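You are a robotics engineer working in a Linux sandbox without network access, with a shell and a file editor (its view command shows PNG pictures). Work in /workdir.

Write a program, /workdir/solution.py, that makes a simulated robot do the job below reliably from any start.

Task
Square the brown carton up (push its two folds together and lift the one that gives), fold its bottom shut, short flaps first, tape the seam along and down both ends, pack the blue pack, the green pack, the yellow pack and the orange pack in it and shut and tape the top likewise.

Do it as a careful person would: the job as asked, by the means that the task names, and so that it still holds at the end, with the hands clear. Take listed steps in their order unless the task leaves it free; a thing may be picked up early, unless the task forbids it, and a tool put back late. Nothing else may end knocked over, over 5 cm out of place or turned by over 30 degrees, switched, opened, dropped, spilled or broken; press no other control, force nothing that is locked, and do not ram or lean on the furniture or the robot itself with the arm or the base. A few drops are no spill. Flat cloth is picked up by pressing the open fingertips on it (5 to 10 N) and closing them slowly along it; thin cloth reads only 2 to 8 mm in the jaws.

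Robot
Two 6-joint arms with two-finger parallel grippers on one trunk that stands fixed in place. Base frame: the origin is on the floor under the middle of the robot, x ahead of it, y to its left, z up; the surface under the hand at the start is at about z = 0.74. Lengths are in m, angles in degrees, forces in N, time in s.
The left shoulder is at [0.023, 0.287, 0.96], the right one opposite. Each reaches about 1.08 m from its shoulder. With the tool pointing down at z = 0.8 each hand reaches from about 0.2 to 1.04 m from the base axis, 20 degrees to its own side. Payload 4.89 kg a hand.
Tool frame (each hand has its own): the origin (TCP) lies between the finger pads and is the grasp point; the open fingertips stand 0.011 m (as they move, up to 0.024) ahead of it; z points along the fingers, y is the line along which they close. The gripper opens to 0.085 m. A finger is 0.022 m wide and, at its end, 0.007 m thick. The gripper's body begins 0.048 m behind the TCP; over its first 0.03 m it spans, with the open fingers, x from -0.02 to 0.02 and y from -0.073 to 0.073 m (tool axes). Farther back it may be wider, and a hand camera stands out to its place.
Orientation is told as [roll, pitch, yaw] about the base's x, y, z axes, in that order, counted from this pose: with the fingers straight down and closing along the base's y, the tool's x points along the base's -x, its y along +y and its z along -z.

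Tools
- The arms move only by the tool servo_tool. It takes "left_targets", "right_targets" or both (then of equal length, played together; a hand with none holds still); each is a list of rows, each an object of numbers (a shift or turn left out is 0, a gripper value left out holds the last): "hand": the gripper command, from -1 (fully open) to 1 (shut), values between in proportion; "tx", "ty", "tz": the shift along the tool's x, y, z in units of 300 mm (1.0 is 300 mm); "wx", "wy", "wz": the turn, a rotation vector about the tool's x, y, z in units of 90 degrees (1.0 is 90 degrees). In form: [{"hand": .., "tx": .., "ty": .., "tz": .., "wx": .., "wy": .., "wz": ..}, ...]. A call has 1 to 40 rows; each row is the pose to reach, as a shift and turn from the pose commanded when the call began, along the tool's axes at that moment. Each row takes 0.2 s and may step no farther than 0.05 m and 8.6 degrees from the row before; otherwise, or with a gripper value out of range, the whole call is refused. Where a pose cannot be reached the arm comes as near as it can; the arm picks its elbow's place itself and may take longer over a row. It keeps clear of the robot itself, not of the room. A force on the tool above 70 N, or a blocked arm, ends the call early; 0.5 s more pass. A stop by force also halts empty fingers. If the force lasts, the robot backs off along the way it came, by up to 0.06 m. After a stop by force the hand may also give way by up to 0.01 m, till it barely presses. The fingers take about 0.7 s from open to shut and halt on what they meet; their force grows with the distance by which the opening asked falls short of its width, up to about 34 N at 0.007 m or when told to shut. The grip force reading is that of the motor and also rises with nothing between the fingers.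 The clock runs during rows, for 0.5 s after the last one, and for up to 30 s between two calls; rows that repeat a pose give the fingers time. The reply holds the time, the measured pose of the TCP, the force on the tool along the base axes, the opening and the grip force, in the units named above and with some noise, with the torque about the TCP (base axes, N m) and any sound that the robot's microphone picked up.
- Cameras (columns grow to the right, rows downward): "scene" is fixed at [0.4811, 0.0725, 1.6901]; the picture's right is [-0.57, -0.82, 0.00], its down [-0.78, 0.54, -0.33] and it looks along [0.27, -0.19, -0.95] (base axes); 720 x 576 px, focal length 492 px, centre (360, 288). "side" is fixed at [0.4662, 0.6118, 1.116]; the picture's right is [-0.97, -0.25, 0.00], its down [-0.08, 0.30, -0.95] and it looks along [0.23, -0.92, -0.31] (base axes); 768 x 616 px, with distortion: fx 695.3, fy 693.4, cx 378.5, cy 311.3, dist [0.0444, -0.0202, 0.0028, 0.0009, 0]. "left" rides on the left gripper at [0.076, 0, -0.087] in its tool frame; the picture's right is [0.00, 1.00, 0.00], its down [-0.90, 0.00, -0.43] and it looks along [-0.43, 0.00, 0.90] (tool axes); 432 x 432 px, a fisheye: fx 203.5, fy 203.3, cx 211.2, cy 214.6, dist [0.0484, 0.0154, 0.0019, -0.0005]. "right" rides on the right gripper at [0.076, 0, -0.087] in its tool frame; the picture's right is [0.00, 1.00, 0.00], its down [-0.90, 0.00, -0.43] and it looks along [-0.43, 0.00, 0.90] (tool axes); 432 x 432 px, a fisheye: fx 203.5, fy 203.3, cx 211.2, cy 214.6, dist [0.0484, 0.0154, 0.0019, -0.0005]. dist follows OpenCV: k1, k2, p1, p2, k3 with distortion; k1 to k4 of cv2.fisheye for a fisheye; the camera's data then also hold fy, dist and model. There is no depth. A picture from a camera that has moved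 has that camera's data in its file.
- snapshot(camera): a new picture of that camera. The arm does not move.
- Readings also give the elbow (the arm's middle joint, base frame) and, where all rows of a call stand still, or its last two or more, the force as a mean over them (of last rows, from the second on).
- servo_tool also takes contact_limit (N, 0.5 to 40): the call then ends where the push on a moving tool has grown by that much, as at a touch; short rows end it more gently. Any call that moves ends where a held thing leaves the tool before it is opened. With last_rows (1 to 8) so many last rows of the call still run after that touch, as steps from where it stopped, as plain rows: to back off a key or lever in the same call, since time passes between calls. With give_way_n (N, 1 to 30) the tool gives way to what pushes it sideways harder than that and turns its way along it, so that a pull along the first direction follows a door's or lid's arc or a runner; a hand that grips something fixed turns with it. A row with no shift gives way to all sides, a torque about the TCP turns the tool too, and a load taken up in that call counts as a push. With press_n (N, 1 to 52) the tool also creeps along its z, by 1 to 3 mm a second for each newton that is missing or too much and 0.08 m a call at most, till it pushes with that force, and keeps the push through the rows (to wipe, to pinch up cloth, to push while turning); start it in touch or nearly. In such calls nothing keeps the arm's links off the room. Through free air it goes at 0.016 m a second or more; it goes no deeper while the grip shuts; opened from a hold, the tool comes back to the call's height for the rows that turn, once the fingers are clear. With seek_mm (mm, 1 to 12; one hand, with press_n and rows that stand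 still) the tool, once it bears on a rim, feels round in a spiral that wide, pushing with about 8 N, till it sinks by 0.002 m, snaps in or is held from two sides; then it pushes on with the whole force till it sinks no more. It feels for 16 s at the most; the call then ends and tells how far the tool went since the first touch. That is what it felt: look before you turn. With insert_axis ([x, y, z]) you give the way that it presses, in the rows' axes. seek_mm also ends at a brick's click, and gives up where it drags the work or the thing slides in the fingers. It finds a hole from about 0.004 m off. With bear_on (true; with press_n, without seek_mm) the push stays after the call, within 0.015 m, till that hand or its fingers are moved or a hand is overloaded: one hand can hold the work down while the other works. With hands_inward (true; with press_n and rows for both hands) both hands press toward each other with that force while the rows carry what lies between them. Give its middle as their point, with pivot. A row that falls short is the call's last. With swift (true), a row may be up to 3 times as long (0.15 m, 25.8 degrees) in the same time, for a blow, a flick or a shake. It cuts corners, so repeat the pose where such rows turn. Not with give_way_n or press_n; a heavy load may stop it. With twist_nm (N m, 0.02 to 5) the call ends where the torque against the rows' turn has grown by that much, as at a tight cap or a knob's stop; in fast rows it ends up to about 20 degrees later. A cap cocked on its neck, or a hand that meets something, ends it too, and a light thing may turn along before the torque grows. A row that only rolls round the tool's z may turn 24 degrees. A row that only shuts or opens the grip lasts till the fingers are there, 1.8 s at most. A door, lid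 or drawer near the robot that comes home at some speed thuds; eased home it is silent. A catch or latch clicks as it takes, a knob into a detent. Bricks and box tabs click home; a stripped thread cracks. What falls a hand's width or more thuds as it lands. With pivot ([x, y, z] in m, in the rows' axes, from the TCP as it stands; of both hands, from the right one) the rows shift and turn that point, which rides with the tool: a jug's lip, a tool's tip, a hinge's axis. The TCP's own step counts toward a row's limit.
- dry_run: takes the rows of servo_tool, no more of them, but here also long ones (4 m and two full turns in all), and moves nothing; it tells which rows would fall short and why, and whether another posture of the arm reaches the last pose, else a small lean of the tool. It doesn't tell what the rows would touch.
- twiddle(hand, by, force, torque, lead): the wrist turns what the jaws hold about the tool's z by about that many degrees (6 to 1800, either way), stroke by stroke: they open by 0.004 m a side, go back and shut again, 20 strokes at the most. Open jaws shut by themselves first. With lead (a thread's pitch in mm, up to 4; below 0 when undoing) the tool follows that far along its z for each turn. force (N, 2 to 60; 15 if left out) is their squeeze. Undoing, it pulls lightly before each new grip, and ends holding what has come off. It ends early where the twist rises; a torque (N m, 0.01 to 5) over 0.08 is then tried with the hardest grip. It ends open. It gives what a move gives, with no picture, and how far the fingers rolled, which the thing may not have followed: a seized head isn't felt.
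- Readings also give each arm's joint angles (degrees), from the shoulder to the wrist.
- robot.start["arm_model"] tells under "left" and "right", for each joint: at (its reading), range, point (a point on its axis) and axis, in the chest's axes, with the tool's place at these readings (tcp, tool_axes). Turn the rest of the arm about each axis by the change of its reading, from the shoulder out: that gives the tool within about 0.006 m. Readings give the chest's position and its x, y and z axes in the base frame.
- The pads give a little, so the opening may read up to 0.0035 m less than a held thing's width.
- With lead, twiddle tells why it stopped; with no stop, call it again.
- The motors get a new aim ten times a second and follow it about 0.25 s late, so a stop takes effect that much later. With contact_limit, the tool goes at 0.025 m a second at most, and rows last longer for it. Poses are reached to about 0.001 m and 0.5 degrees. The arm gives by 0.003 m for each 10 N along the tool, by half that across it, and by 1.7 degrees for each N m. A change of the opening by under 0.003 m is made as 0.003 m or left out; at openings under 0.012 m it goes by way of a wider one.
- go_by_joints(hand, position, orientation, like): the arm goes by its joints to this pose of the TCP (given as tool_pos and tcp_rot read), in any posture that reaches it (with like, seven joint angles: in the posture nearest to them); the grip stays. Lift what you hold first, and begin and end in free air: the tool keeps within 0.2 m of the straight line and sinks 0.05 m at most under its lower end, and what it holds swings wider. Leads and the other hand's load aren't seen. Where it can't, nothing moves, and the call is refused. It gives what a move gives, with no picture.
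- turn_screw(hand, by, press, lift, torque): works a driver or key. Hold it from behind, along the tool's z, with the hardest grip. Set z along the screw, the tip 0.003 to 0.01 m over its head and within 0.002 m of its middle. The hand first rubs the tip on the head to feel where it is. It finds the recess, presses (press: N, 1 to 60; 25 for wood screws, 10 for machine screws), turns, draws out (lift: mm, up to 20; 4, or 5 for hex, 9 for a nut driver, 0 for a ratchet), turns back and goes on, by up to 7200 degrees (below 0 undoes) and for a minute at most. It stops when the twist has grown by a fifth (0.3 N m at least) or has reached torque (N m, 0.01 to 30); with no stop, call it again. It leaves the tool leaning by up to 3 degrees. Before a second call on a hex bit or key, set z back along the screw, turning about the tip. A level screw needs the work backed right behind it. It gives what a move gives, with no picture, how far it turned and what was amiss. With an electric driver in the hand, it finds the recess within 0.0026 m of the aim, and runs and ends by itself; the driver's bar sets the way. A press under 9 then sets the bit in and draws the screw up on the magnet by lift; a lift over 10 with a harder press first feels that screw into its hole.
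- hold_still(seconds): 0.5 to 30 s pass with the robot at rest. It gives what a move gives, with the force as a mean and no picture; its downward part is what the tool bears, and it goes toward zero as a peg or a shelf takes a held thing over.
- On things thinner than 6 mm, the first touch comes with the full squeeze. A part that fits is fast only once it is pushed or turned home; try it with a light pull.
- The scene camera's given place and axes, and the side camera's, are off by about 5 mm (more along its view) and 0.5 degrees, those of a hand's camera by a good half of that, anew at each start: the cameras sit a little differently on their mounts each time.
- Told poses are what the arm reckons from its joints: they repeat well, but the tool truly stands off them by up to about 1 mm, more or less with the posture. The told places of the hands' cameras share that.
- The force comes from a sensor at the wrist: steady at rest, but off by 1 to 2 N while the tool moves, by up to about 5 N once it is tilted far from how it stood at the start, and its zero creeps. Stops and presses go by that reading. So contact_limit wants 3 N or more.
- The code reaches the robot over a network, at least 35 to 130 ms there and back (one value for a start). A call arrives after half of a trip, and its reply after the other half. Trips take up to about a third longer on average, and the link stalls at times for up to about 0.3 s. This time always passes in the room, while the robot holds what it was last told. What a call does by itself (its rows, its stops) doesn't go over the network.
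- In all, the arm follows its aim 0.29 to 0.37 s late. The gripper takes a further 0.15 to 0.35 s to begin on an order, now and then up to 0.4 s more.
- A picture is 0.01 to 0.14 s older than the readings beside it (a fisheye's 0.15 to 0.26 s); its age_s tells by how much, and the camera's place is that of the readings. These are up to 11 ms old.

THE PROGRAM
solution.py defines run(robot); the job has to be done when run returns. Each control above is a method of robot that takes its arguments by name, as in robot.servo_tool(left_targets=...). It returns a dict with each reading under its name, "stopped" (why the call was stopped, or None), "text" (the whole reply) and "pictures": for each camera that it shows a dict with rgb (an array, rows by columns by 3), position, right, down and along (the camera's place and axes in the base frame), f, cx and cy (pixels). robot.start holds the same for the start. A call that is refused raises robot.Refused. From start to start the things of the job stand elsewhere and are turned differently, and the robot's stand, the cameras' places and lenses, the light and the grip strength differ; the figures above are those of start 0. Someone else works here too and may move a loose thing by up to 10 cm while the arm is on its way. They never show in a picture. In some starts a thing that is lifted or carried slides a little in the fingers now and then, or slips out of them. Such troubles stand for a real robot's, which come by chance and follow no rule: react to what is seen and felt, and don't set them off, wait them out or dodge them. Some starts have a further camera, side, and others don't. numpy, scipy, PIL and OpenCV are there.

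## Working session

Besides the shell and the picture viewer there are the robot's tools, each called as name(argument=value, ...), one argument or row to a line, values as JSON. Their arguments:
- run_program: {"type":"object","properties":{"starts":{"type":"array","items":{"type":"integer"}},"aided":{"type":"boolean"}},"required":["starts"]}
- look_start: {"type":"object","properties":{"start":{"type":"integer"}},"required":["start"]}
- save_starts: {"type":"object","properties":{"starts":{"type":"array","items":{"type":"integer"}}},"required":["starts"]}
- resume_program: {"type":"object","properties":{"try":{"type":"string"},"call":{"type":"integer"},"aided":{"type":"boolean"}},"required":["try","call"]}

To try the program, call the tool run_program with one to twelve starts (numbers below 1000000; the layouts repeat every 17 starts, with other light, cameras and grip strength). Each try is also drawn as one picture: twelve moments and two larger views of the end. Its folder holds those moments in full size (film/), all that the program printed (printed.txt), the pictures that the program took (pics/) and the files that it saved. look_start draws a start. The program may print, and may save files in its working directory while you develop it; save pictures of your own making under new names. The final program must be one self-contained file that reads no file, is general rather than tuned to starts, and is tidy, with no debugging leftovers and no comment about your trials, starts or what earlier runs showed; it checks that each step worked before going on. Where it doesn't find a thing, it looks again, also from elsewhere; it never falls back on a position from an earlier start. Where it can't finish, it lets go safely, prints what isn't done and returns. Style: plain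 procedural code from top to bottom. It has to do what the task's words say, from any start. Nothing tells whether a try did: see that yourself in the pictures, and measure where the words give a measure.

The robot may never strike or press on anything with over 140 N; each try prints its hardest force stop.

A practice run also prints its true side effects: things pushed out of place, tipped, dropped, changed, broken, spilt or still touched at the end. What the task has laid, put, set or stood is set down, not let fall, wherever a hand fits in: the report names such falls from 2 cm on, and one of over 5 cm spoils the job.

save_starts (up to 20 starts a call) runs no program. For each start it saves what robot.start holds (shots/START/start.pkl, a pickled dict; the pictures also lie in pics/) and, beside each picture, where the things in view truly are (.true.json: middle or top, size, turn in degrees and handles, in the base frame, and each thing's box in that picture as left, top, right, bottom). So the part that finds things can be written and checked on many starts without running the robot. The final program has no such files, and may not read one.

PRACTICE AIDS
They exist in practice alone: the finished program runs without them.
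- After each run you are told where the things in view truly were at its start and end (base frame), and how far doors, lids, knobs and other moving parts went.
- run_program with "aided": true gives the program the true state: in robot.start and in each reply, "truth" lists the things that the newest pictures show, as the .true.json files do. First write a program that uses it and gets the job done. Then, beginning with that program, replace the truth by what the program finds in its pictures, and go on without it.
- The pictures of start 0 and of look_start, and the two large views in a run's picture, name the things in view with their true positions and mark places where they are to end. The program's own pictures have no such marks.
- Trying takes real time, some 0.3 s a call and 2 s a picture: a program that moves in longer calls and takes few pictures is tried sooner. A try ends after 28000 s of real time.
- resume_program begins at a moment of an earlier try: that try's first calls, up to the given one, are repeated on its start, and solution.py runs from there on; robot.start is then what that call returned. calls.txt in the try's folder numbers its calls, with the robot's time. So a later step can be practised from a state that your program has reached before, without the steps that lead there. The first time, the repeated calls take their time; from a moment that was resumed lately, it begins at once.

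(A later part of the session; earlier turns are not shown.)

View /tmp/a.png

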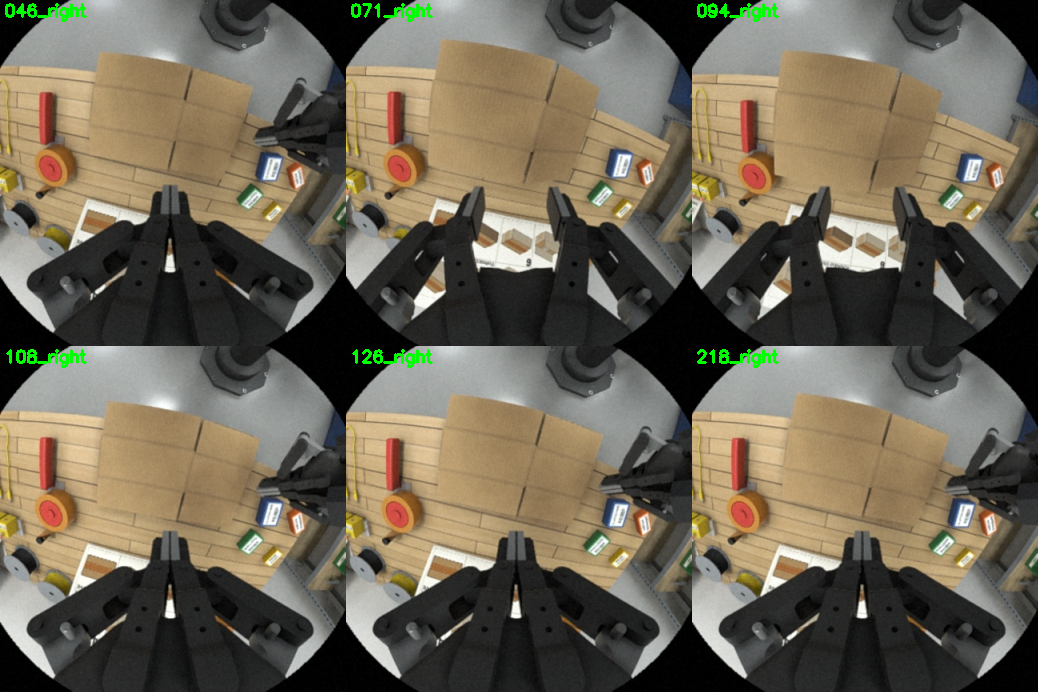

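```bash
cd /workdir && wc -l src/*.py && cat src/4_carton.py
```

```text
  375 src/1_base.py
  156 src/2_look.py
  272 src/3_see.py
  312 src/4_carton.py
  160 src/5_tape.py
  197 src/6_packs.py
   69 src/7_run.py
 1541 total
# ---------------------------------------------------------------- room on the bench

def pack_balls(but=None):
    return [[*frame[:3, 3], np.hypot(*size[:2]) / 2] for name, (frame, size) in world["packs"].items() if name != but]


def gun_balls():
    parts = [(HUB, ROLL_RADIUS), (ROLLER, 0.02), (HANDLE_END, 0.015), (GUN_GRIP + [-0.03, 0, 0], 0.02)]
    return [[*place(world["gun"], point), radius] for point, radius in parts]


def lying_depth():
    """The x of a lying carton: at the bench's front, so that wrists below the bench's top have room."""
    return max(world["edge"] + 0.065, 0.6)


def opening_place(flat):
    """Where to slide the flat carton to have room for a hand at each fold; None if it lies well enough."""
    balls = pack_balls() + gun_balls()
    half = np.array([FLAT_LENGTH / 2, HALF_HEIGHT + FLAP, 0.1])
    x = lying_depth()

    def merit(goal):
        way = min(clearance(between(flat, goal, share), half, balls) for share in (0.2, 0.4, 0.6, 0.8, 1.0))
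        folds = clearance(goal, np.array([FLAT_LENGTH / 2 + 0.035, 0.04, 0.1]), balls)
        return (min(way, 0.015) + min(folds, 0.03) - 0.4 * abs(goal[0, 3] - x) - 0.03 * abs(goal[1, 3] + 0.17)
                - 0.0004 * abs(heading_of(goal) + 90))

    best = max((level_pose(x, y, heading) for y in np.arange(-0.5, 0.0, 0.01) for heading in (-100, -90, -80)),
               key=merit)
    return None if merit(flat) > merit(best) - 0.009 else best


def standing_place(state, heading):
    """Where the carton is set down: as near the robot's middle as the packs leave room for it and the hands."""
    x = lying_depth() if state in ("tube", "on its side") else max(world["edge"] + 0.115, 0.71)
    half = np.array([0.175, 0.125, 0.2] if state == "on its side" else [0.115, 0.085, 0.2])
    room = 0.045 if state == "upright" else 0.015
    wanted = -0.1 if world["packs"] else world["carton"][1, 3]

    def merit(goal):
        return (min(clearance(goal, half, pack_balls()), room) + min(clearance(goal, half, gun_balls()), 0.05)
                - 0.1 * abs(goal[1, 3] - wanted) - 2 * max(0, -0.31 - goal[1, 3]) * (state != "on its side"))

    return max((level_pose(x, y, heading, CENTRE_HEIGHT[state]) for y in np.arange(-0.45, 0.0, 0.005)), key=merit)


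# ---------------------------------------------------------------- squaring the carton up

def slide_flat(flat, goal):
    """Slides and turns the flat carton on the bench, under a fingertip of each hand."""
    spots = {"left": [-0.13, -0.015, FLAT_THICKNESS], "right": [0.09, -0.015, FLAT_THICKNESS]}
    leans = {"left": toward(-35) * 0.7, "right": toward(10) * 0.4}

    def fingers_on(frame, above):
        return {hand: touching(place(frame, spots[hand]) + UP * above, UP,
                               tool_axes(leans[hand] - UP, -leans[hand]), SHUT) for hand in HANDS}

    grip(left=SHUT, right=SHUT)
    come_down(0.92, **fingers_on(flat, 0.012))
    tare(*HANDS)
    move(step=0.004, **fingers_on(flat, 0.0))
    depths = {hand: bear(hand, 8) for hand in HANDS}
    # The fingertips creep on the board, so they go a little farther than the carton has to.
    way = [fingers_on(between(flat, goal, share), 0.0) for share in np.linspace(0, 1.1, 9)[1:]]
    move(step=0.01, **{hand: [shifted(step[hand], -UP * depths[hand]) for step in way] for hand in HANDS})
    rise(0.92, *HANDS)


def push_folds(flat):
    """Pushes the two folds together, lifts the right one, and bends it past square against its spring."""
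    u, v = flat[:3, 0], flat[:3, 1]
    hinge, wall, opening = np.array([0.03, 0.003]), 0.149, 0.05

    def drift(angle):
        return u * 0.06 * np.clip((angle - 50) / 35, 0, 1)

    def left(beyond, angle=0.0, height=0.001):
        axes = tool_axes(blend(blend(-UP, v, 20), u, np.clip((angle - 50) * 0.6, 0, 20)), -u)
        height += FINGER_WIDTH / 2 * abs(axes[2, 0]) + FINGER_THICKNESS * abs(axes[2, 1])
        return touching(place(flat, [-FLAT_LENGTH / 2 - beyond, 0, height]) + drift(angle), -u, axes, SHUT)

    def right(along, height, angle=0.0):
        axes = tool_axes(blend(-UP, u, np.interp(angle, [10, 86, 96, 120, 140], [0, 42, 55, 55, 45])), u)
        pad = [-FINGER_WIDTH / 2, 0, fingertips(opening) - 0.008]
        return tool_with(pad, place(flat, [along, 0, height]) + drift(angle), axes)

    def on_arc(angle, press):
        fold = hinge + wall * toward(angle)[:2]
        share = np.clip((angle - 70) / 15, 0, 1)
        outward = unit(unit(fold + [FLAT_LENGTH / 2, -hinge[1]]) * (1 - share) + np.array([0.2, 1]) * share)
        return right(*(fold - outward * press), angle)

    grip(left=SHUT, right=opening)
    come_down(0.92, left=left(0.012, height=0.03), right=right(FLAT_LENGTH / 2 + 0.012, 0.04))
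    tare(*HANDS)
    move(step=0.008, left=left(0.012), right=right(FLAT_LENGTH / 2 + 0.012, 0.009))
    if max(push_on(hand, UP) for hand in HANDS) > 12:
        raise Trouble("a finger has come down on the carton")
    move(step=0.003, left=left(-0.005), right=right(FLAT_LENGTH / 2 - 0.014, 0.009))
    world["folds lifted"] = True
    angles = (10, 20, 35, 50, 60, 70, 80, 86)
    move(step=0.01, left=[left(-0.003, angle) for angle in angles],
         right=[on_arc(angle, 0.011 if angle < 30 else 0.004 if angle < 60 else 0) for angle in angles])
    move(left=[shifted(link["aim"]["left"], UP * up - u * back) for up, back in ((0.05, 0.04), (0.22, 0.22))])
    # Bearing down on the fold keeps the carton from sliding, till it comes to its stop.
    move(step=0.008, right=[on_arc(*point) for point in ((90, 0.003), (96, 0.006), (104, 0.008), (115, 0.008),
                                                         (130, 0.005), (140, 0.003))])
    bent = push_on("right", UP) > 12
    move(step=0.01, right=[on_arc(angle, -0.003) for angle in (130, 115, 100, 90)])
    move(step=0.02, right=shifted(link["aim"]["right"], UP * 0.03))
    rise(1.02, "right")
    if not bent:
        raise Trouble("the carton has not bent past square")
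    return shifted(flat, drift(90) - u * 0.07 + UP * CENTRE_HEIGHT["tube"])


def square_up():
    """Slides the flat carton to where the hands have room, and opens it into a tube."""
    flat = see_carton("flat", reach=0.18)
    for _ in range(3):
        goal = opening_place(flat)
        if goal is None:
            break
        slide_flat(flat, goal)
        world["carton"] = goal
        flat = see_carton("flat")
    world.update(carton=push_folds(flat), state="tube")


# ---------------------------------------------------------------- turning the carton over

def squeezing(box, pitch, beyond):
    """Both hands at the carton's end walls, pitched about the seam; at pitch 0 they point down."""
    poses = {}
    for hand, side in zip(HANDS, (-1, 1)):
        outward = side * box[:3, 0]
        axes = tool_axes(blend(blend(-UP, -box[:3, 1], pitch), -outward, 30), outward)
        wall = box[:3, 3] + outward * (HALF_LENGTH + BOARD / 2 + beyond)
        poses[hand] = tool_with([-FINGER_WIDTH / 2, 0, fingertips(0.06)], wall, axes)
    return poses


def over_ends(box, pitch):
    """Both hands in free air, on their way to or from the carton's end walls."""
    return {hand: raised(hand, target, box[2, 3] + 0.19) for hand, target in squeezing(box, pitch, 0.045).items()}


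def carrying(box, goal, pitch, roll):
    """The paths of the two hands that carry the squeezed carton to the goal, rolling it away from the robot."""
    start = squeezing(box, pitch, -0.004)
    low, high = box[2, 3] - BENCH, goal[2, 3] - BENCH
    paths = {hand: [] for hand in HANDS}
    for share in np.linspace(0, 1, 13):
        frame = between(box, goal, share)
        frame[2, 3] = BENCH + 0.012 + blend(low, high, roll * share)
        motion = frame @ pose([0, 0, 0], turn([1, 0, 0], -roll * share)) @ np.linalg.inv(box)
        for hand in HANDS:
            paths[hand].append(motion @ start[hand])
    return paths


def pitch_for(box, goal, roll):
    """A pitch of the hands with which both arms can carry the carton to the goal, or None."""
    for pitch in (-70, -62, -78, -85) if roll else (-35, -25, -45, -15, -55):
        first, last = squeezing(box, pitch, 0.025), squeezing(goal, pitch + roll, 0.025)
        paths = carrying(box, goal, pitch, roll)
        if (all(reaches(hand, first[hand], *paths[hand][::3], last[hand]) for hand in HANDS)
                and all(reaches(hand, over_ends(box, pitch)[hand], first[hand]) for hand in HANDS)
                and all(reaches(hand, last[hand], over_ends(goal, pitch + roll)[hand]) for hand in HANDS)):
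            return pitch
    return None


def carry(box, goal, roll):
    """Squeezes the end walls, which also squares the carton, and moves it to the goal."""
    pitch = pitch_for(box, goal, roll)
    if pitch is None:
        raise Trouble("the carton is out of reach")
    grip(left=0.06, right=0.06)
    travel(**over_ends(box, pitch))
    if move(step=0.005, touch=12, **squeezing(box, pitch, 0.022)):
        raise Trouble("a hand has come down on the carton")
    tare(*HANDS)
    move(step=0.005, **squeezing(box, pitch, -0.004))
    if push_on("right", box[:3, 0]) - push_on("left", box[:3, 0]) < 8:
        raise Trouble("the carton is not between the hands")
    move(step=0.02, **carrying(box, goal, pitch, roll))
    move(step=0.005, **{hand: [squeezing(goal, pitch + roll, beyond)[hand] for beyond in (-0.004, 0.022)]
                        for hand in HANDS})
    move(**over_ends(goal, pitch + roll))
    world["carton"] = goal


def roll_over(before, after):
    """Rolls the carton a quarter turn about its seam."""
    box = see_carton(before, after)
    headings = (-90, -80, -70) if after == "on its side" else (WORK_HEADING, -60, -75, -90)
    for _ in range(3):
        if world["state"] == after:
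            return
        goals = [standing_place(after, heading) for heading in headings if abs(heading_of(box) + 90) < 18]
        goal = next((goal for goal in goals if pitch_for(box, goal, 90) is not None), None)
        if goal is None:
            carry(box, standing_place(before, -85), 0)
            box = see_carton(before)
        else:
            carry(box, goal, 90)
            box = see_carton(after, before)
    if world["state"] != after:
        raise Trouble("the carton has not rolled over")


def set_for_work(state):
    """Brings the carton to the place and heading at which it is folded and taped."""
    for _ in range(3):
        box, goal = see_carton(state), standing_place(state, WORK_HEADING)
        distance, angle = gap_between(box, goal)
        if distance < 0.025 and angle < 7:
            return box
        carry(box, goal, 0)
    raise Trouble("the carton does not stay in its place")


# ---------------------------------------------------------------- folding

def on_flap(hinge, inward, angle, out, axes, opening, finger=0):
    """The tool pose that has a fingertip on the outer face of a flap, this far out from its hinge."""
    normal = blend(-inward, UP, angle)
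    return touching(hinge + out * blend(UP, inward, angle) + normal * BOARD / 2, normal, axes, opening, finger)


def fold_short_flaps(box):
    """Folds both short flaps at once; the open right hand is left holding the two down."""
    along, across = box[:3, 0], box[:3, 1]
    upright = tool_axes(-UP, -across)

    def far(angle):
        hinge = place(box, [HALF_LENGTH, -0.03, SHORT_HINGE])
        return on_flap(hinge, -along, angle, 0.06, upright, OPEN, np.sign(upright[:, 1] @ along))

    def near(angle):
        hinge, out = place(box, [-HALF_LENGTH, -0.03, SHORT_HINGE]), np.interp(angle, [10, 80], [0.058, 0.028])
        return on_flap(hinge, along, angle, out, tool_axes(along * 0.8 - UP, -along), SHUT)

    grip(left=SHUT, right=OPEN)
    come_down(box[2, 3] + 0.19, left=near(-20), right=far(-20))
    tare(*HANDS)
    move(step=0.008, left=[near(angle) for angle in (0, 15, 30, 50, 70, 90, 97)],
         right=[far(angle) for angle in (0, 15, 30, 42, 52, 62, 75, 85, 96)])
    if not 1.5 < push_on("right", UP) < 30:
        raise Trouble("the short flaps are not down")
    move(left=[shifted(near(97), UP * up - along * back) for up, back in ((0.03, 0.03), (0.12, 0.05))])


def fold_long_flap(hand, box, side, leans):
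    """Folds one long flap with the shut fingers, pushing through the carton's middle, and bears on it."""
    along, inward = box[:3, 0], -side * box[:3, 1]
    hinge = place(box, [0, side * HALF_WIDTH, HALF_HEIGHT])

    def sweep(lean):
        axes = tool_axes(along * lean + inward * 0.42 - UP, -along if hand == "left" else -inward)
        path = [on_flap(hinge, inward, angle, np.interp(angle, [0, 90], [0.064, 0.053]), axes, SHUT)
                for angle in (-20, 0, 15, 30, 45, 60, 75, 90)]
        return [shifted(path[0], UP * 0.035)] + path

    path = sweep(least_lean(hand, sweep, leans))
    grip(**{hand: SHUT})
    if gap_between(link["aim"][hand], path[0])[0] > 0.3:
        travel(**{hand: raised(hand, path[0], box[2, 3] + 0.19)})
    move(**{hand: path[:2]})
    tare(hand)
    if move(step=0.008, touch=25, **{hand: path[2:]}):
        raise Trouble("a long flap jams")
    bear(hand, 13)


def fold_flaps(box):
    """Folds the short flaps, then the long ones; the left hand is left holding both long ones down."""
    along, across = box[:3, 0], box[:3, 1]
    holding = not world["short flaps in"]
    if holding:
        fold_short_flaps(box)
    fold_long_flap("left", box, 1, (0.6, 0.8, 1.0, 1.2, 1.4))
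    world["short flaps in"] = True
    if holding:
        box = shifted(box, -across * 0.006)
        move(step=0.02, right=[shifted(link["aim"]["right"], by) for by in (UP * 0.02, UP * 0.1 - across * 0.02)])
    fold_long_flap("right", box, -1, (-0.15,))

    opening, axes = 0.05, tool_axes(along * 0.7 - UP, -along)

    def astride(angle):
        out = np.interp(angle, [30, 90], [0.06, HALF_WIDTH - (opening + FINGER_THICKNESS) / 2])
        hinge = place(box, [-0.085, HALF_WIDTH, HALF_HEIGHT])
        return on_flap(hinge, -across, angle, out, axes, opening, np.sign(axes[:, 1] @ across))

    move(step=0.015, left=[shifted(link["aim"]["left"], UP * up + across * out)
                           for up, out in ((0.02, 0.005), (0.045, 0.03))])
    grip(left=opening)
    move(left=astride(20))
    tare("left")
    move(step=0.008, left=[astride(angle) for angle in (45, 60, 75, 90)])
    bear("left", 10)
    rise(box[2, 3] + 0.19, "right")
    bear("left", 18)
    tips = place(tool_pose("left"), [0, 0, fingertips(opening)])
    if abs(tips[2] - box[2, 3] - HALF_HEIGHT - 0.008) > 0.012:
        raise Trouble("the long flaps are not flat")
    world["carton"] = box
```

```bash
cd /workdir && cat src/7_run.py && cat dev/x4.py && sed -n 1,272p src/3_see.py
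```

```text
# ---------------------------------------------------------------- the job

def withdraw(hand):
    """Backs a hand away from whatever it touches, and up."""
    here = link["aim"][hand] = tool_pose(hand)
    if here[2, 3] < 1.05:
        back = shifted(here, UP * 0.01 - here[:3, 2] * 0.025)
        if not reaches(hand, back):
            back = shifted(back, unit(shoulder(hand) - here[:3, 3]) * 0.025)
        move(step=0.015, **{hand: back})
        move(step=0.02, **{hand: raised(hand, back, 1.05)})


def let_go():
    """Puts back what a hand still holds, and parks both hands."""
    withdraw("left")
    if world["held"] and "handle" in world["held"]:
        park("left")
        move(step=0.01, right=shifted(tool_pose("right"), UP * 0.12))
        put_gun_back()
    withdraw("right")
    if world["held"]:
        set_down(world["held"]["from"], 0.09)
    park(*HANDS)


def attempt(title, step, *arguments):
    """Does a step, again after letting go if it has not worked; tells whether it is done."""
    for tries in range(6):
        try:
            if tries:
                let_go()
            step(*arguments)
            return True
        except Trouble as trouble:
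            print(f"Trying to {title}: {trouble}.")
    return False


def shut_and_tape(before, after):
    """Folds the upper flaps and tapes them; before and after are the carton's states."""
    fold_flaps(see_carton(after) if world["short flaps in"] else set_for_work(before))
    box = see_carton(after)
    take_gun()
    lay_strip(box)
    rise(box[2, 3] + 0.16, "left")
    park("left")
    attempt("put the tape gun back", return_gun)
    check_tape(see_carton(after))
    world["short flaps in"] = False


def run(robot):
    link.update(robot=robot, reply=robot.start)
    steps = [("draw the hands back", let_go),
             ("find the things on the bench", survey),
             ("square the carton up", square_up),
             ("stand it bottom up", roll_over, "tube", "standing"),
             ("shut and tape its bottom", shut_and_tape, "standing", "bottom up"),
             ("lay it on its side", roll_over, "bottom up", "on its side"),
             ("stand it upright", roll_over, "on its side", "upright"),
             ("set it ready for packing", set_for_work, "upright"),
             *[(f"pack the {name} pack", pack_one, name) for name in PACKS],
             ("shut and tape its top", shut_and_tape, "upright", "closed")]
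    tidying = [("let go", let_go), ("put the tape gun back", return_gun), ("take the hands clear", let_go)]
    while steps and attempt(*steps[0]):
        steps.pop(0)
    undone = [title for title, *_ in steps] + [title for title, step in tidying if not attempt(title, step)]
    print(f"Not done: {'; '.join(undone)}." if undone else "The carton is packed, shut and taped.")

def run(robot):
    link.update(robot=robot, reply=robot.start)
    attempt("draw the hands back", let_go); attempt("find the things on the bench", survey)
    for k in range(2):
        try:
            DEV.setdefault("marks", {})["square%d" % k] = (DEV["n"], pickle.loads(pickle.dumps(world)), dict(link["board"])); pickle.dump((DEV["marks"], link["robot"].start.get("arm_model")), open("marks.pkl", "wb"))
            square_up(); print("ok"); break
        except Trouble as t:
            print(t); snapshot("side"); let_go()
# ---------------------------------------------------------------- finding the carton

def find_edge(picture):
    """The x of the bench's front edge, where the wood begins; or None."""
    xs = np.arange(0.35, 0.85, 0.002)
    warmth = sample(picture, picture["warmth"], grid(xs, np.arange(-0.8, 0.1, 0.01), [BENCH]))
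    rises = ((warmth[6:] > -0.28) & (warmth[:-6] <= -0.28)).mean(axis=(1, 2))
    return xs[3:-3][rises > 0.8 * rises.max()].max() - 0.004 if rises.max() > 0.2 else None


def carton_block(state):
    """The block that the carton fills in this state; of an open carton, only the rim."""
    length, width, tall = HALF_LENGTH, HALF_WIDTH + BOARD / 2, HALF_HEIGHT + FLAP
    if state in ("standing", "upright"):
        return np.diag([length - 0.001, width, 0.0001]), CENTRE_HEIGHT[state] + tall
    half = {"flat": (FLAT_LENGTH / 2 - 0.001, tall, FLAT_THICKNESS / 2), "half open": (length, tall, 0.042),
            "tube": (length, tall, width), "bottom up": (length, width, tall - FLAP / 2),
            "on its side": (length, tall - FLAP / 2, width), "closed": (length, width, HALF_HEIGHT + BOARD)}[state]
    spans = np.diag(half)
    spans[0, 2] = SLANT.get(state, 0.0)
    return spans, half[2]


def find_carton(picture, state, guess, reach, swing):
    """The score and the frame of the carton: its board is a little warmer than the wood, and its inside is dark."""
    block = carton_block(state)
    middle = pose([-0.009 * (state == "half open"), -FLAP / 2 * (state == "on its side"), 0], np.eye(3))
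    if state in ("standing", "upright"):
        layer = -picture["light"] / 0.4
    else:
        layer = np.clip((picture["warmth"] + 0.09) / 0.07, 0, 1)
    score, rough = fit_block(picture, [layer], block, guess @ middle, reach, swing, [0.014, 0.012, 0.012, 0.012])
    frame = fit_block(picture, [3 * picture["warmth"], picture["light"]], block, rough, 0.006, 1.5,
                      [0.003] * 3, sharpness)[1]
    frame[2, 3] = BENCH + CENTRE_HEIGHT[state]
    return score, frame @ np.linalg.inv(middle)


def slots_shown(picture, flat):
    """How much shows of the two dark slots between the flat carton's upper flaps."""
    vs = np.linspace(HALF_HEIGHT + 0.01, HALF_HEIGHT + FLAP - 0.01, 10)
    points = grid(SLOT + np.linspace(-0.016, 0.016, 33), np.r_[-vs, vs], [FLAT_THICKNESS])
    light = sample(picture, picture["light"], place(flat, points))
    return np.mean(np.median(light, axis=0) - light[6:-6].min(axis=0) > 0.2)


def tape_shown(picture, box, start, end):
    """How much of the line between two points of the carton is taped."""
    points = np.linspace(start, end, 20)[:, None] + np.outer([-0.05, 0.05, -0.01, 0.01], [0, 1, 0])
    warmth = sample(picture, picture["warmth"], place(box, points))
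    return np.mean(warmth[:, 2:].min(axis=1) - warmth[:, :2].max(axis=1) > 0.2)


def see_carton(*states, reach=0.11, swing=30):
    """The carton's frame. Notes in which of the states it is; the first is the one expected."""
    def find(picture):
        fits = []
        for state in states:
            score, frame = find_carton(picture, state, world["carton"], reach, swing)
            if score < 0.35 or (state == "flat" and not world["folds lifted"] and slots_shown(picture, frame) < 0.6):
                continue
            if state == "bottom up":
                score += 0.5 * tape_shown(picture, frame, *SEAM) - 0.25
            fits.append((score + 0.05 * (state == states[0]), state, frame))
        if not fits:
            return None
        _, world["state"], world["carton"] = max(fits, key=lambda fit: fit[0])
        return world["carton"]

    middle = np.array([*world["carton"][:2, 3], BENCH + max(CENTRE_HEIGHT[state] for state in states)])
    return search("carton", "right", middle, 0.38, find)


def check_tape(box):
    """Looks from each end for the tape down that end and along the seam."""
    for hand, end in (("right", SEAM[1]), ("left", SEAM[0])):
        picture = look_at(hand, place(box, [2.4 * end[0], 0, 0]), 0.3, aside=50)
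        corner = np.array([np.sign(end[0]) * (HALF_LENGTH + BOARD / 2), 0, HALF_HEIGHT])
        lines = (end * [0, 0, 1], end), (corner - UP * 0.008, corner - UP * 0.03)
        park(hand)
        if min(tape_shown(picture, box, *line) for line in lines) < 0.7:
            raise Trouble("the tape is not along the seam and down both ends")


# ---------------------------------------------------------------- finding the tape gun

def find_gun(picture):
    """The gun's frame from its red hub, ringed by tape, and its red handle; or None."""
    hulls = patches(coloured(picture, "red"), 60)
    arm = HANDLE_END + [HANDLE_SIZE[0] / 2, 0, 0] - HUB
    for hull in hulls:
        hub, area = centre_and_area(picture, hull, 2 * GUN_HEIGHT)
        ring = hub + np.array([toward(angle) for angle in range(0, 360, 10)]) * (HUB_RADIUS + ROLL_RADIUS) / 2
        taped = np.mean(sample(picture, coloured(picture, "tape", "orange"), ring) > 0.5)
        if not 0.7 < area / (np.pi * HUB_RADIUS ** 2) < 1.25 or taped < 0.6:
            continue
        for other in hulls:
            handle, area = centre_and_area(picture, other, GUN_HEIGHT + 0.005)
            offset = (handle - hub)[:2]
            if abs(np.linalg.norm(offset) - np.linalg.norm(arm)) < 0.015 and 0.8 < area / HANDLE_SIZE[:2].prod() < 2.2:
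                heading = np.degrees(np.arctan2(offset[1], offset[0]) - np.arctan2(arm[1], arm[0]))
                return level_pose(*hub[:2], heading, GUN_HEIGHT) @ pose(-HUB, np.eye(3))
    return None


def find_tipped_gun(picture):
    """A frame at the hub of a gun that stands on its edge, from its handle and the tape in line with that; or None."""
    for hull in patches(coloured(picture, "red"), 60):
        outline = at_height(picture, hull, GUN_HEIGHT)[:, :2].astype(np.float32)
        middle, sides, angle = cv2.minAreaRect(outline)
        if not (0.1 < max(sides) < 0.17 and 0.02 < min(sides) < 0.06):
            continue
        for heading in angle + 90 * (sides[1] > sides[0]) + np.array([0, 180]):
            hub = level_pose(*middle, heading, ROLL_RADIUS) @ pose([0.12, 0, 0], turn([1, 0, 0], 90))
            top = place(hub, grid(np.linspace(-0.02, 0.02, 5), [0.04], np.linspace(-0.015, 0.015, 5)))
            if np.mean(sample(picture, coloured(picture, "tape", "orange"), top) > 0.5) > 0.5:
                return hub
    return None


def see_gun():
    def find(picture):
        frame = find_gun(picture)
        return find_tipped_gun(picture) if frame is None and world["gun home"] is not None else frame

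    world["gun"] = search("tape gun", "right", world["gun"][:3, 3], 0.3, find)
    return world["gun"]


def roll_shown(tipped, side):
    """How much of the roll and the hub of a gun on its edge shows from one side; the side plate hides them."""
    picture = look_at("right", place(tipped, [-0.15, 0, side * 0.18]), 0.3)
    face = place(tipped, grid(np.linspace(-0.03, 0.03, 13), np.linspace(-0.035, 0.02, 12), [side * GUN_HEIGHT]))
    return np.mean(sample(picture, picture["warmth"], face) > 0.2)


def gun_hold():
    """The pose of the tool in the gun's frame, as the handle is taken."""
    return tool_with([0, 0, 0.004], GUN_GRIP, tool_axes(blend(-UP, toward(0), GUN_LEAN), toward(180)))


def see_handle():
    """How the end of the held handle, close before the camera, is off its place: x, y, z (mm) and tilt."""
    picture, mount = snapshot("right"), gun_hold()[:3, :3]
    along = blend(mount[:, 2], -mount[:, 0], CAMERA_TILT)
    picture.update(right=mount[:, 1], down=np.cross(along, mount[:, 1]), along=along)
    hulls = patches(coloured(picture, "red"), 3000)
    if not hulls:
        raise Trouble("the tape gun's handle is not in the hand")
    outline = cv2.polylines(np.zeros(picture["light"].shape, np.uint8), [max(hulls, key=cv2.contourArea)], True, 1)
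    pixels = np.argwhere(outline[2:-2, 2:-2])[::5, ::-1] + 2
    sights = place(gun_hold(), HAND_CAMERA) + rays(picture, pixels)[:, None] * np.arange(0.01, 0.09, 0.0005)[:, None]

    def misses(off):
        handle = pose(HANDLE_END + off[:3] / 1000, turn([0, 1, 0], off[3]))
        from_middle = place(np.linalg.inv(handle), sights) - HANDLE_SIZE * [0.5, 0, 0]
        beyond = abs(from_middle) - HANDLE_SIZE / 2 + HANDLE_ROUNDING
        gaps = np.linalg.norm(np.maximum(beyond, 0), axis=2) + np.minimum(beyond.max(axis=2), 0) - HANDLE_ROUNDING
        return gaps.min(axis=1) * 1000

    return optimize.least_squares(misses, np.zeros(4), loss="soft_l1", f_scale=0.2).x


def see_gun_hold():
    """The pose of the tool in the held gun's frame, and whether the gun has only swung between the pads."""
    # The offset along the handle at the grasp is as likely the camera's as the gun's, so half of it counts.
    along, _, across, tilt = see_handle() - world["held"]["handle"] * [0.5, 1, 1, 1]
    swing = np.degrees(np.arctan2(across, 1000 * (GUN_GRIP[0] - HANDLE_END[0]) - along))
    firm = -4 < swing < 5.5 and abs(tilt - swing) < 7
    end, axes = HANDLE_END + np.array([along, 0, across]) / 1000, turn([0, 1, 0], swing if firm else tilt)
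    return np.linalg.inv(tool_with(HANDLE_END, end, axes)) @ gun_hold(), firm


# ---------------------------------------------------------------- finding the packs

def in_work_area(point):
    """Whether a point is on the free front part of the bench, which is narrower behind the tape gun."""
    return 0 < point[0] - world["edge"] < (0.48 if point[1] > world["gun"][1, 3] + 0.2 else 0.3)


def in_carton(point):
    return clearance(world["carton"], np.array([HALF_LENGTH, HALF_WIDTH, 1]), [*point, 0]) == 0


def pile_at(point):
    """The height over the bench at which a pack comes to rest here."""
    if world["state"] != "upright" or not in_carton(point):
        return 0.0
    return max([2 * BOARD] + [frame[2, 3] + size[2] / 2 - BENCH for frame, size in world["packed"].values()
                              if clearance(frame, np.array([size[0] / 2, size[1] / 2, 1]), [*point, 0.025]) < 0])


def filled(picture, hull):
    return cv2.fillConvexPoly(np.zeros(picture["light"].shape, np.float32), hull, 1)


def labels(picture, name):
    """The outlines of the white patches that have more of this pack's colour round them than of any other's."""
    grey = cv2.morphologyEx(coloured(picture, "grey").astype(np.uint8), cv2.MORPH_OPEN, np.ones((3, 3), np.uint8))
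    count, parts, stats, _ = cv2.connectedComponentsWithStats(grey, connectivity=4)
    colours = {other: coloured(picture, other) for other in PACKS}
    for part in [part for part in range(1, count) if stats[part, cv2.CC_STAT_AREA] > 60]:
        white = picture["white"] * (parts == part)
        hull = cv2.convexHull(np.argwhere(white > white.max() - 0.25)[:, ::-1])
        inside = filled(picture, hull)
        ring = cv2.dilate(inside, np.ones((9, 9), np.uint8)) > inside
        counts = {other: colour[ring].sum() for other, colour in colours.items()}
        if counts[name] == max(counts.values()) > 0.06 * ring.sum() and grey[inside > 0].mean() > 0.85:
            yield hull


def find_pack(picture, name):
    """The score, the frame and the size of a pack as it lies: by its label if that is up, else by its colour."""
    length, width, height = PACKS[name]
    colour = coloured(picture, name)
    shapes = [(hull, PACKS[name], [LABEL * length, LABEL * width, 0.0001]) for hull in labels(picture, name)]
    for hull in patches(colour, 60):
        if colour[filled(picture, hull) > 0].mean() > 0.8:
            shapes += [(hull, size, size) for size in (PACKS[name], (length, height, width), (width, height, length))]
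    fits = [(0.0, None, None)]
    for hull, size, shown in shapes:
        floor = pile_at(centre_and_area(picture, hull, size[2])[0])
        block = np.diag(shown) / 2, floor + size[2] - shown[2] / 2
        centre, area = centre_and_area(picture, hull, block[1])
        from_above = unit(picture["position"] - centre)[2] > 0.6
        if from_above and in_work_area(centre) and 0.6 < area / (shown[0] * shown[1]) < 3.5:
            score, frame = fit_block(picture, [filled(picture, hull)], block, level_pose(*centre[:2], 0), 0.01, 90,
                                     [0.005] + [0.004] * 4)
            frame[2, 3] = BENCH + floor + size[2] / 2
            fits.append((score, frame, size))
    return max(fits, key=lambda fit: fit[0])


def note_packs(picture, wanted):
    """Notes the packs that the picture shows well and that are not packed yet. Returns the wanted one's frame."""
    found = None
    for name in [name for name in PACKS if name not in world["packed"]]:
        score, frame, size = find_pack(picture, name)
        if score > (0.7 if name == wanted else 0.8):
            world["packs"][name] = frame, size
            found = frame if name == wanted else found
    return found


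def see_pack(name):
    """The frame and the size of a pack, on the bench or in the carton."""
    point = world["packs"][name][0][:3, 3] if name in world["packs"] else np.array([world["edge"] + 0.17, 0.06, BENCH])
    hand = "right" if point[1] < -0.15 or in_carton(point) else "left"
    search(f"{name} pack", hand, point, 0.36, lambda picture: note_packs(picture, name))
    park(hand)
    return world["packs"][name]


def survey():
    """Finds the bench's edge, the flat carton, the tape gun and the packs."""
    for y in (-0.33, -0.45, -0.2):
        edge = find_edge(look_at("right", np.array([0.74, y, BENCH]), 0.42))
        if edge is not None:
            break
    else:
        raise Trouble("the bench's edge is not to be seen")
    world.update(edge=edge, carton=level_pose(edge + 0.17, -0.27, -90))
    flat = see_carton("flat", reach=0.2, swing=60)
    world["gun"] = level_pose(edge + 0.2, flat[1, 3] - 0.3, 0, GUN_HEIGHT)
    see_gun()
    park("right")
    for name in PACKS:
        if name not in world["packs"]:
            see_pack(name)
    world["left"] = max(frame[1, 3] for frame, _ in world["packs"].values()) + 0.02
```

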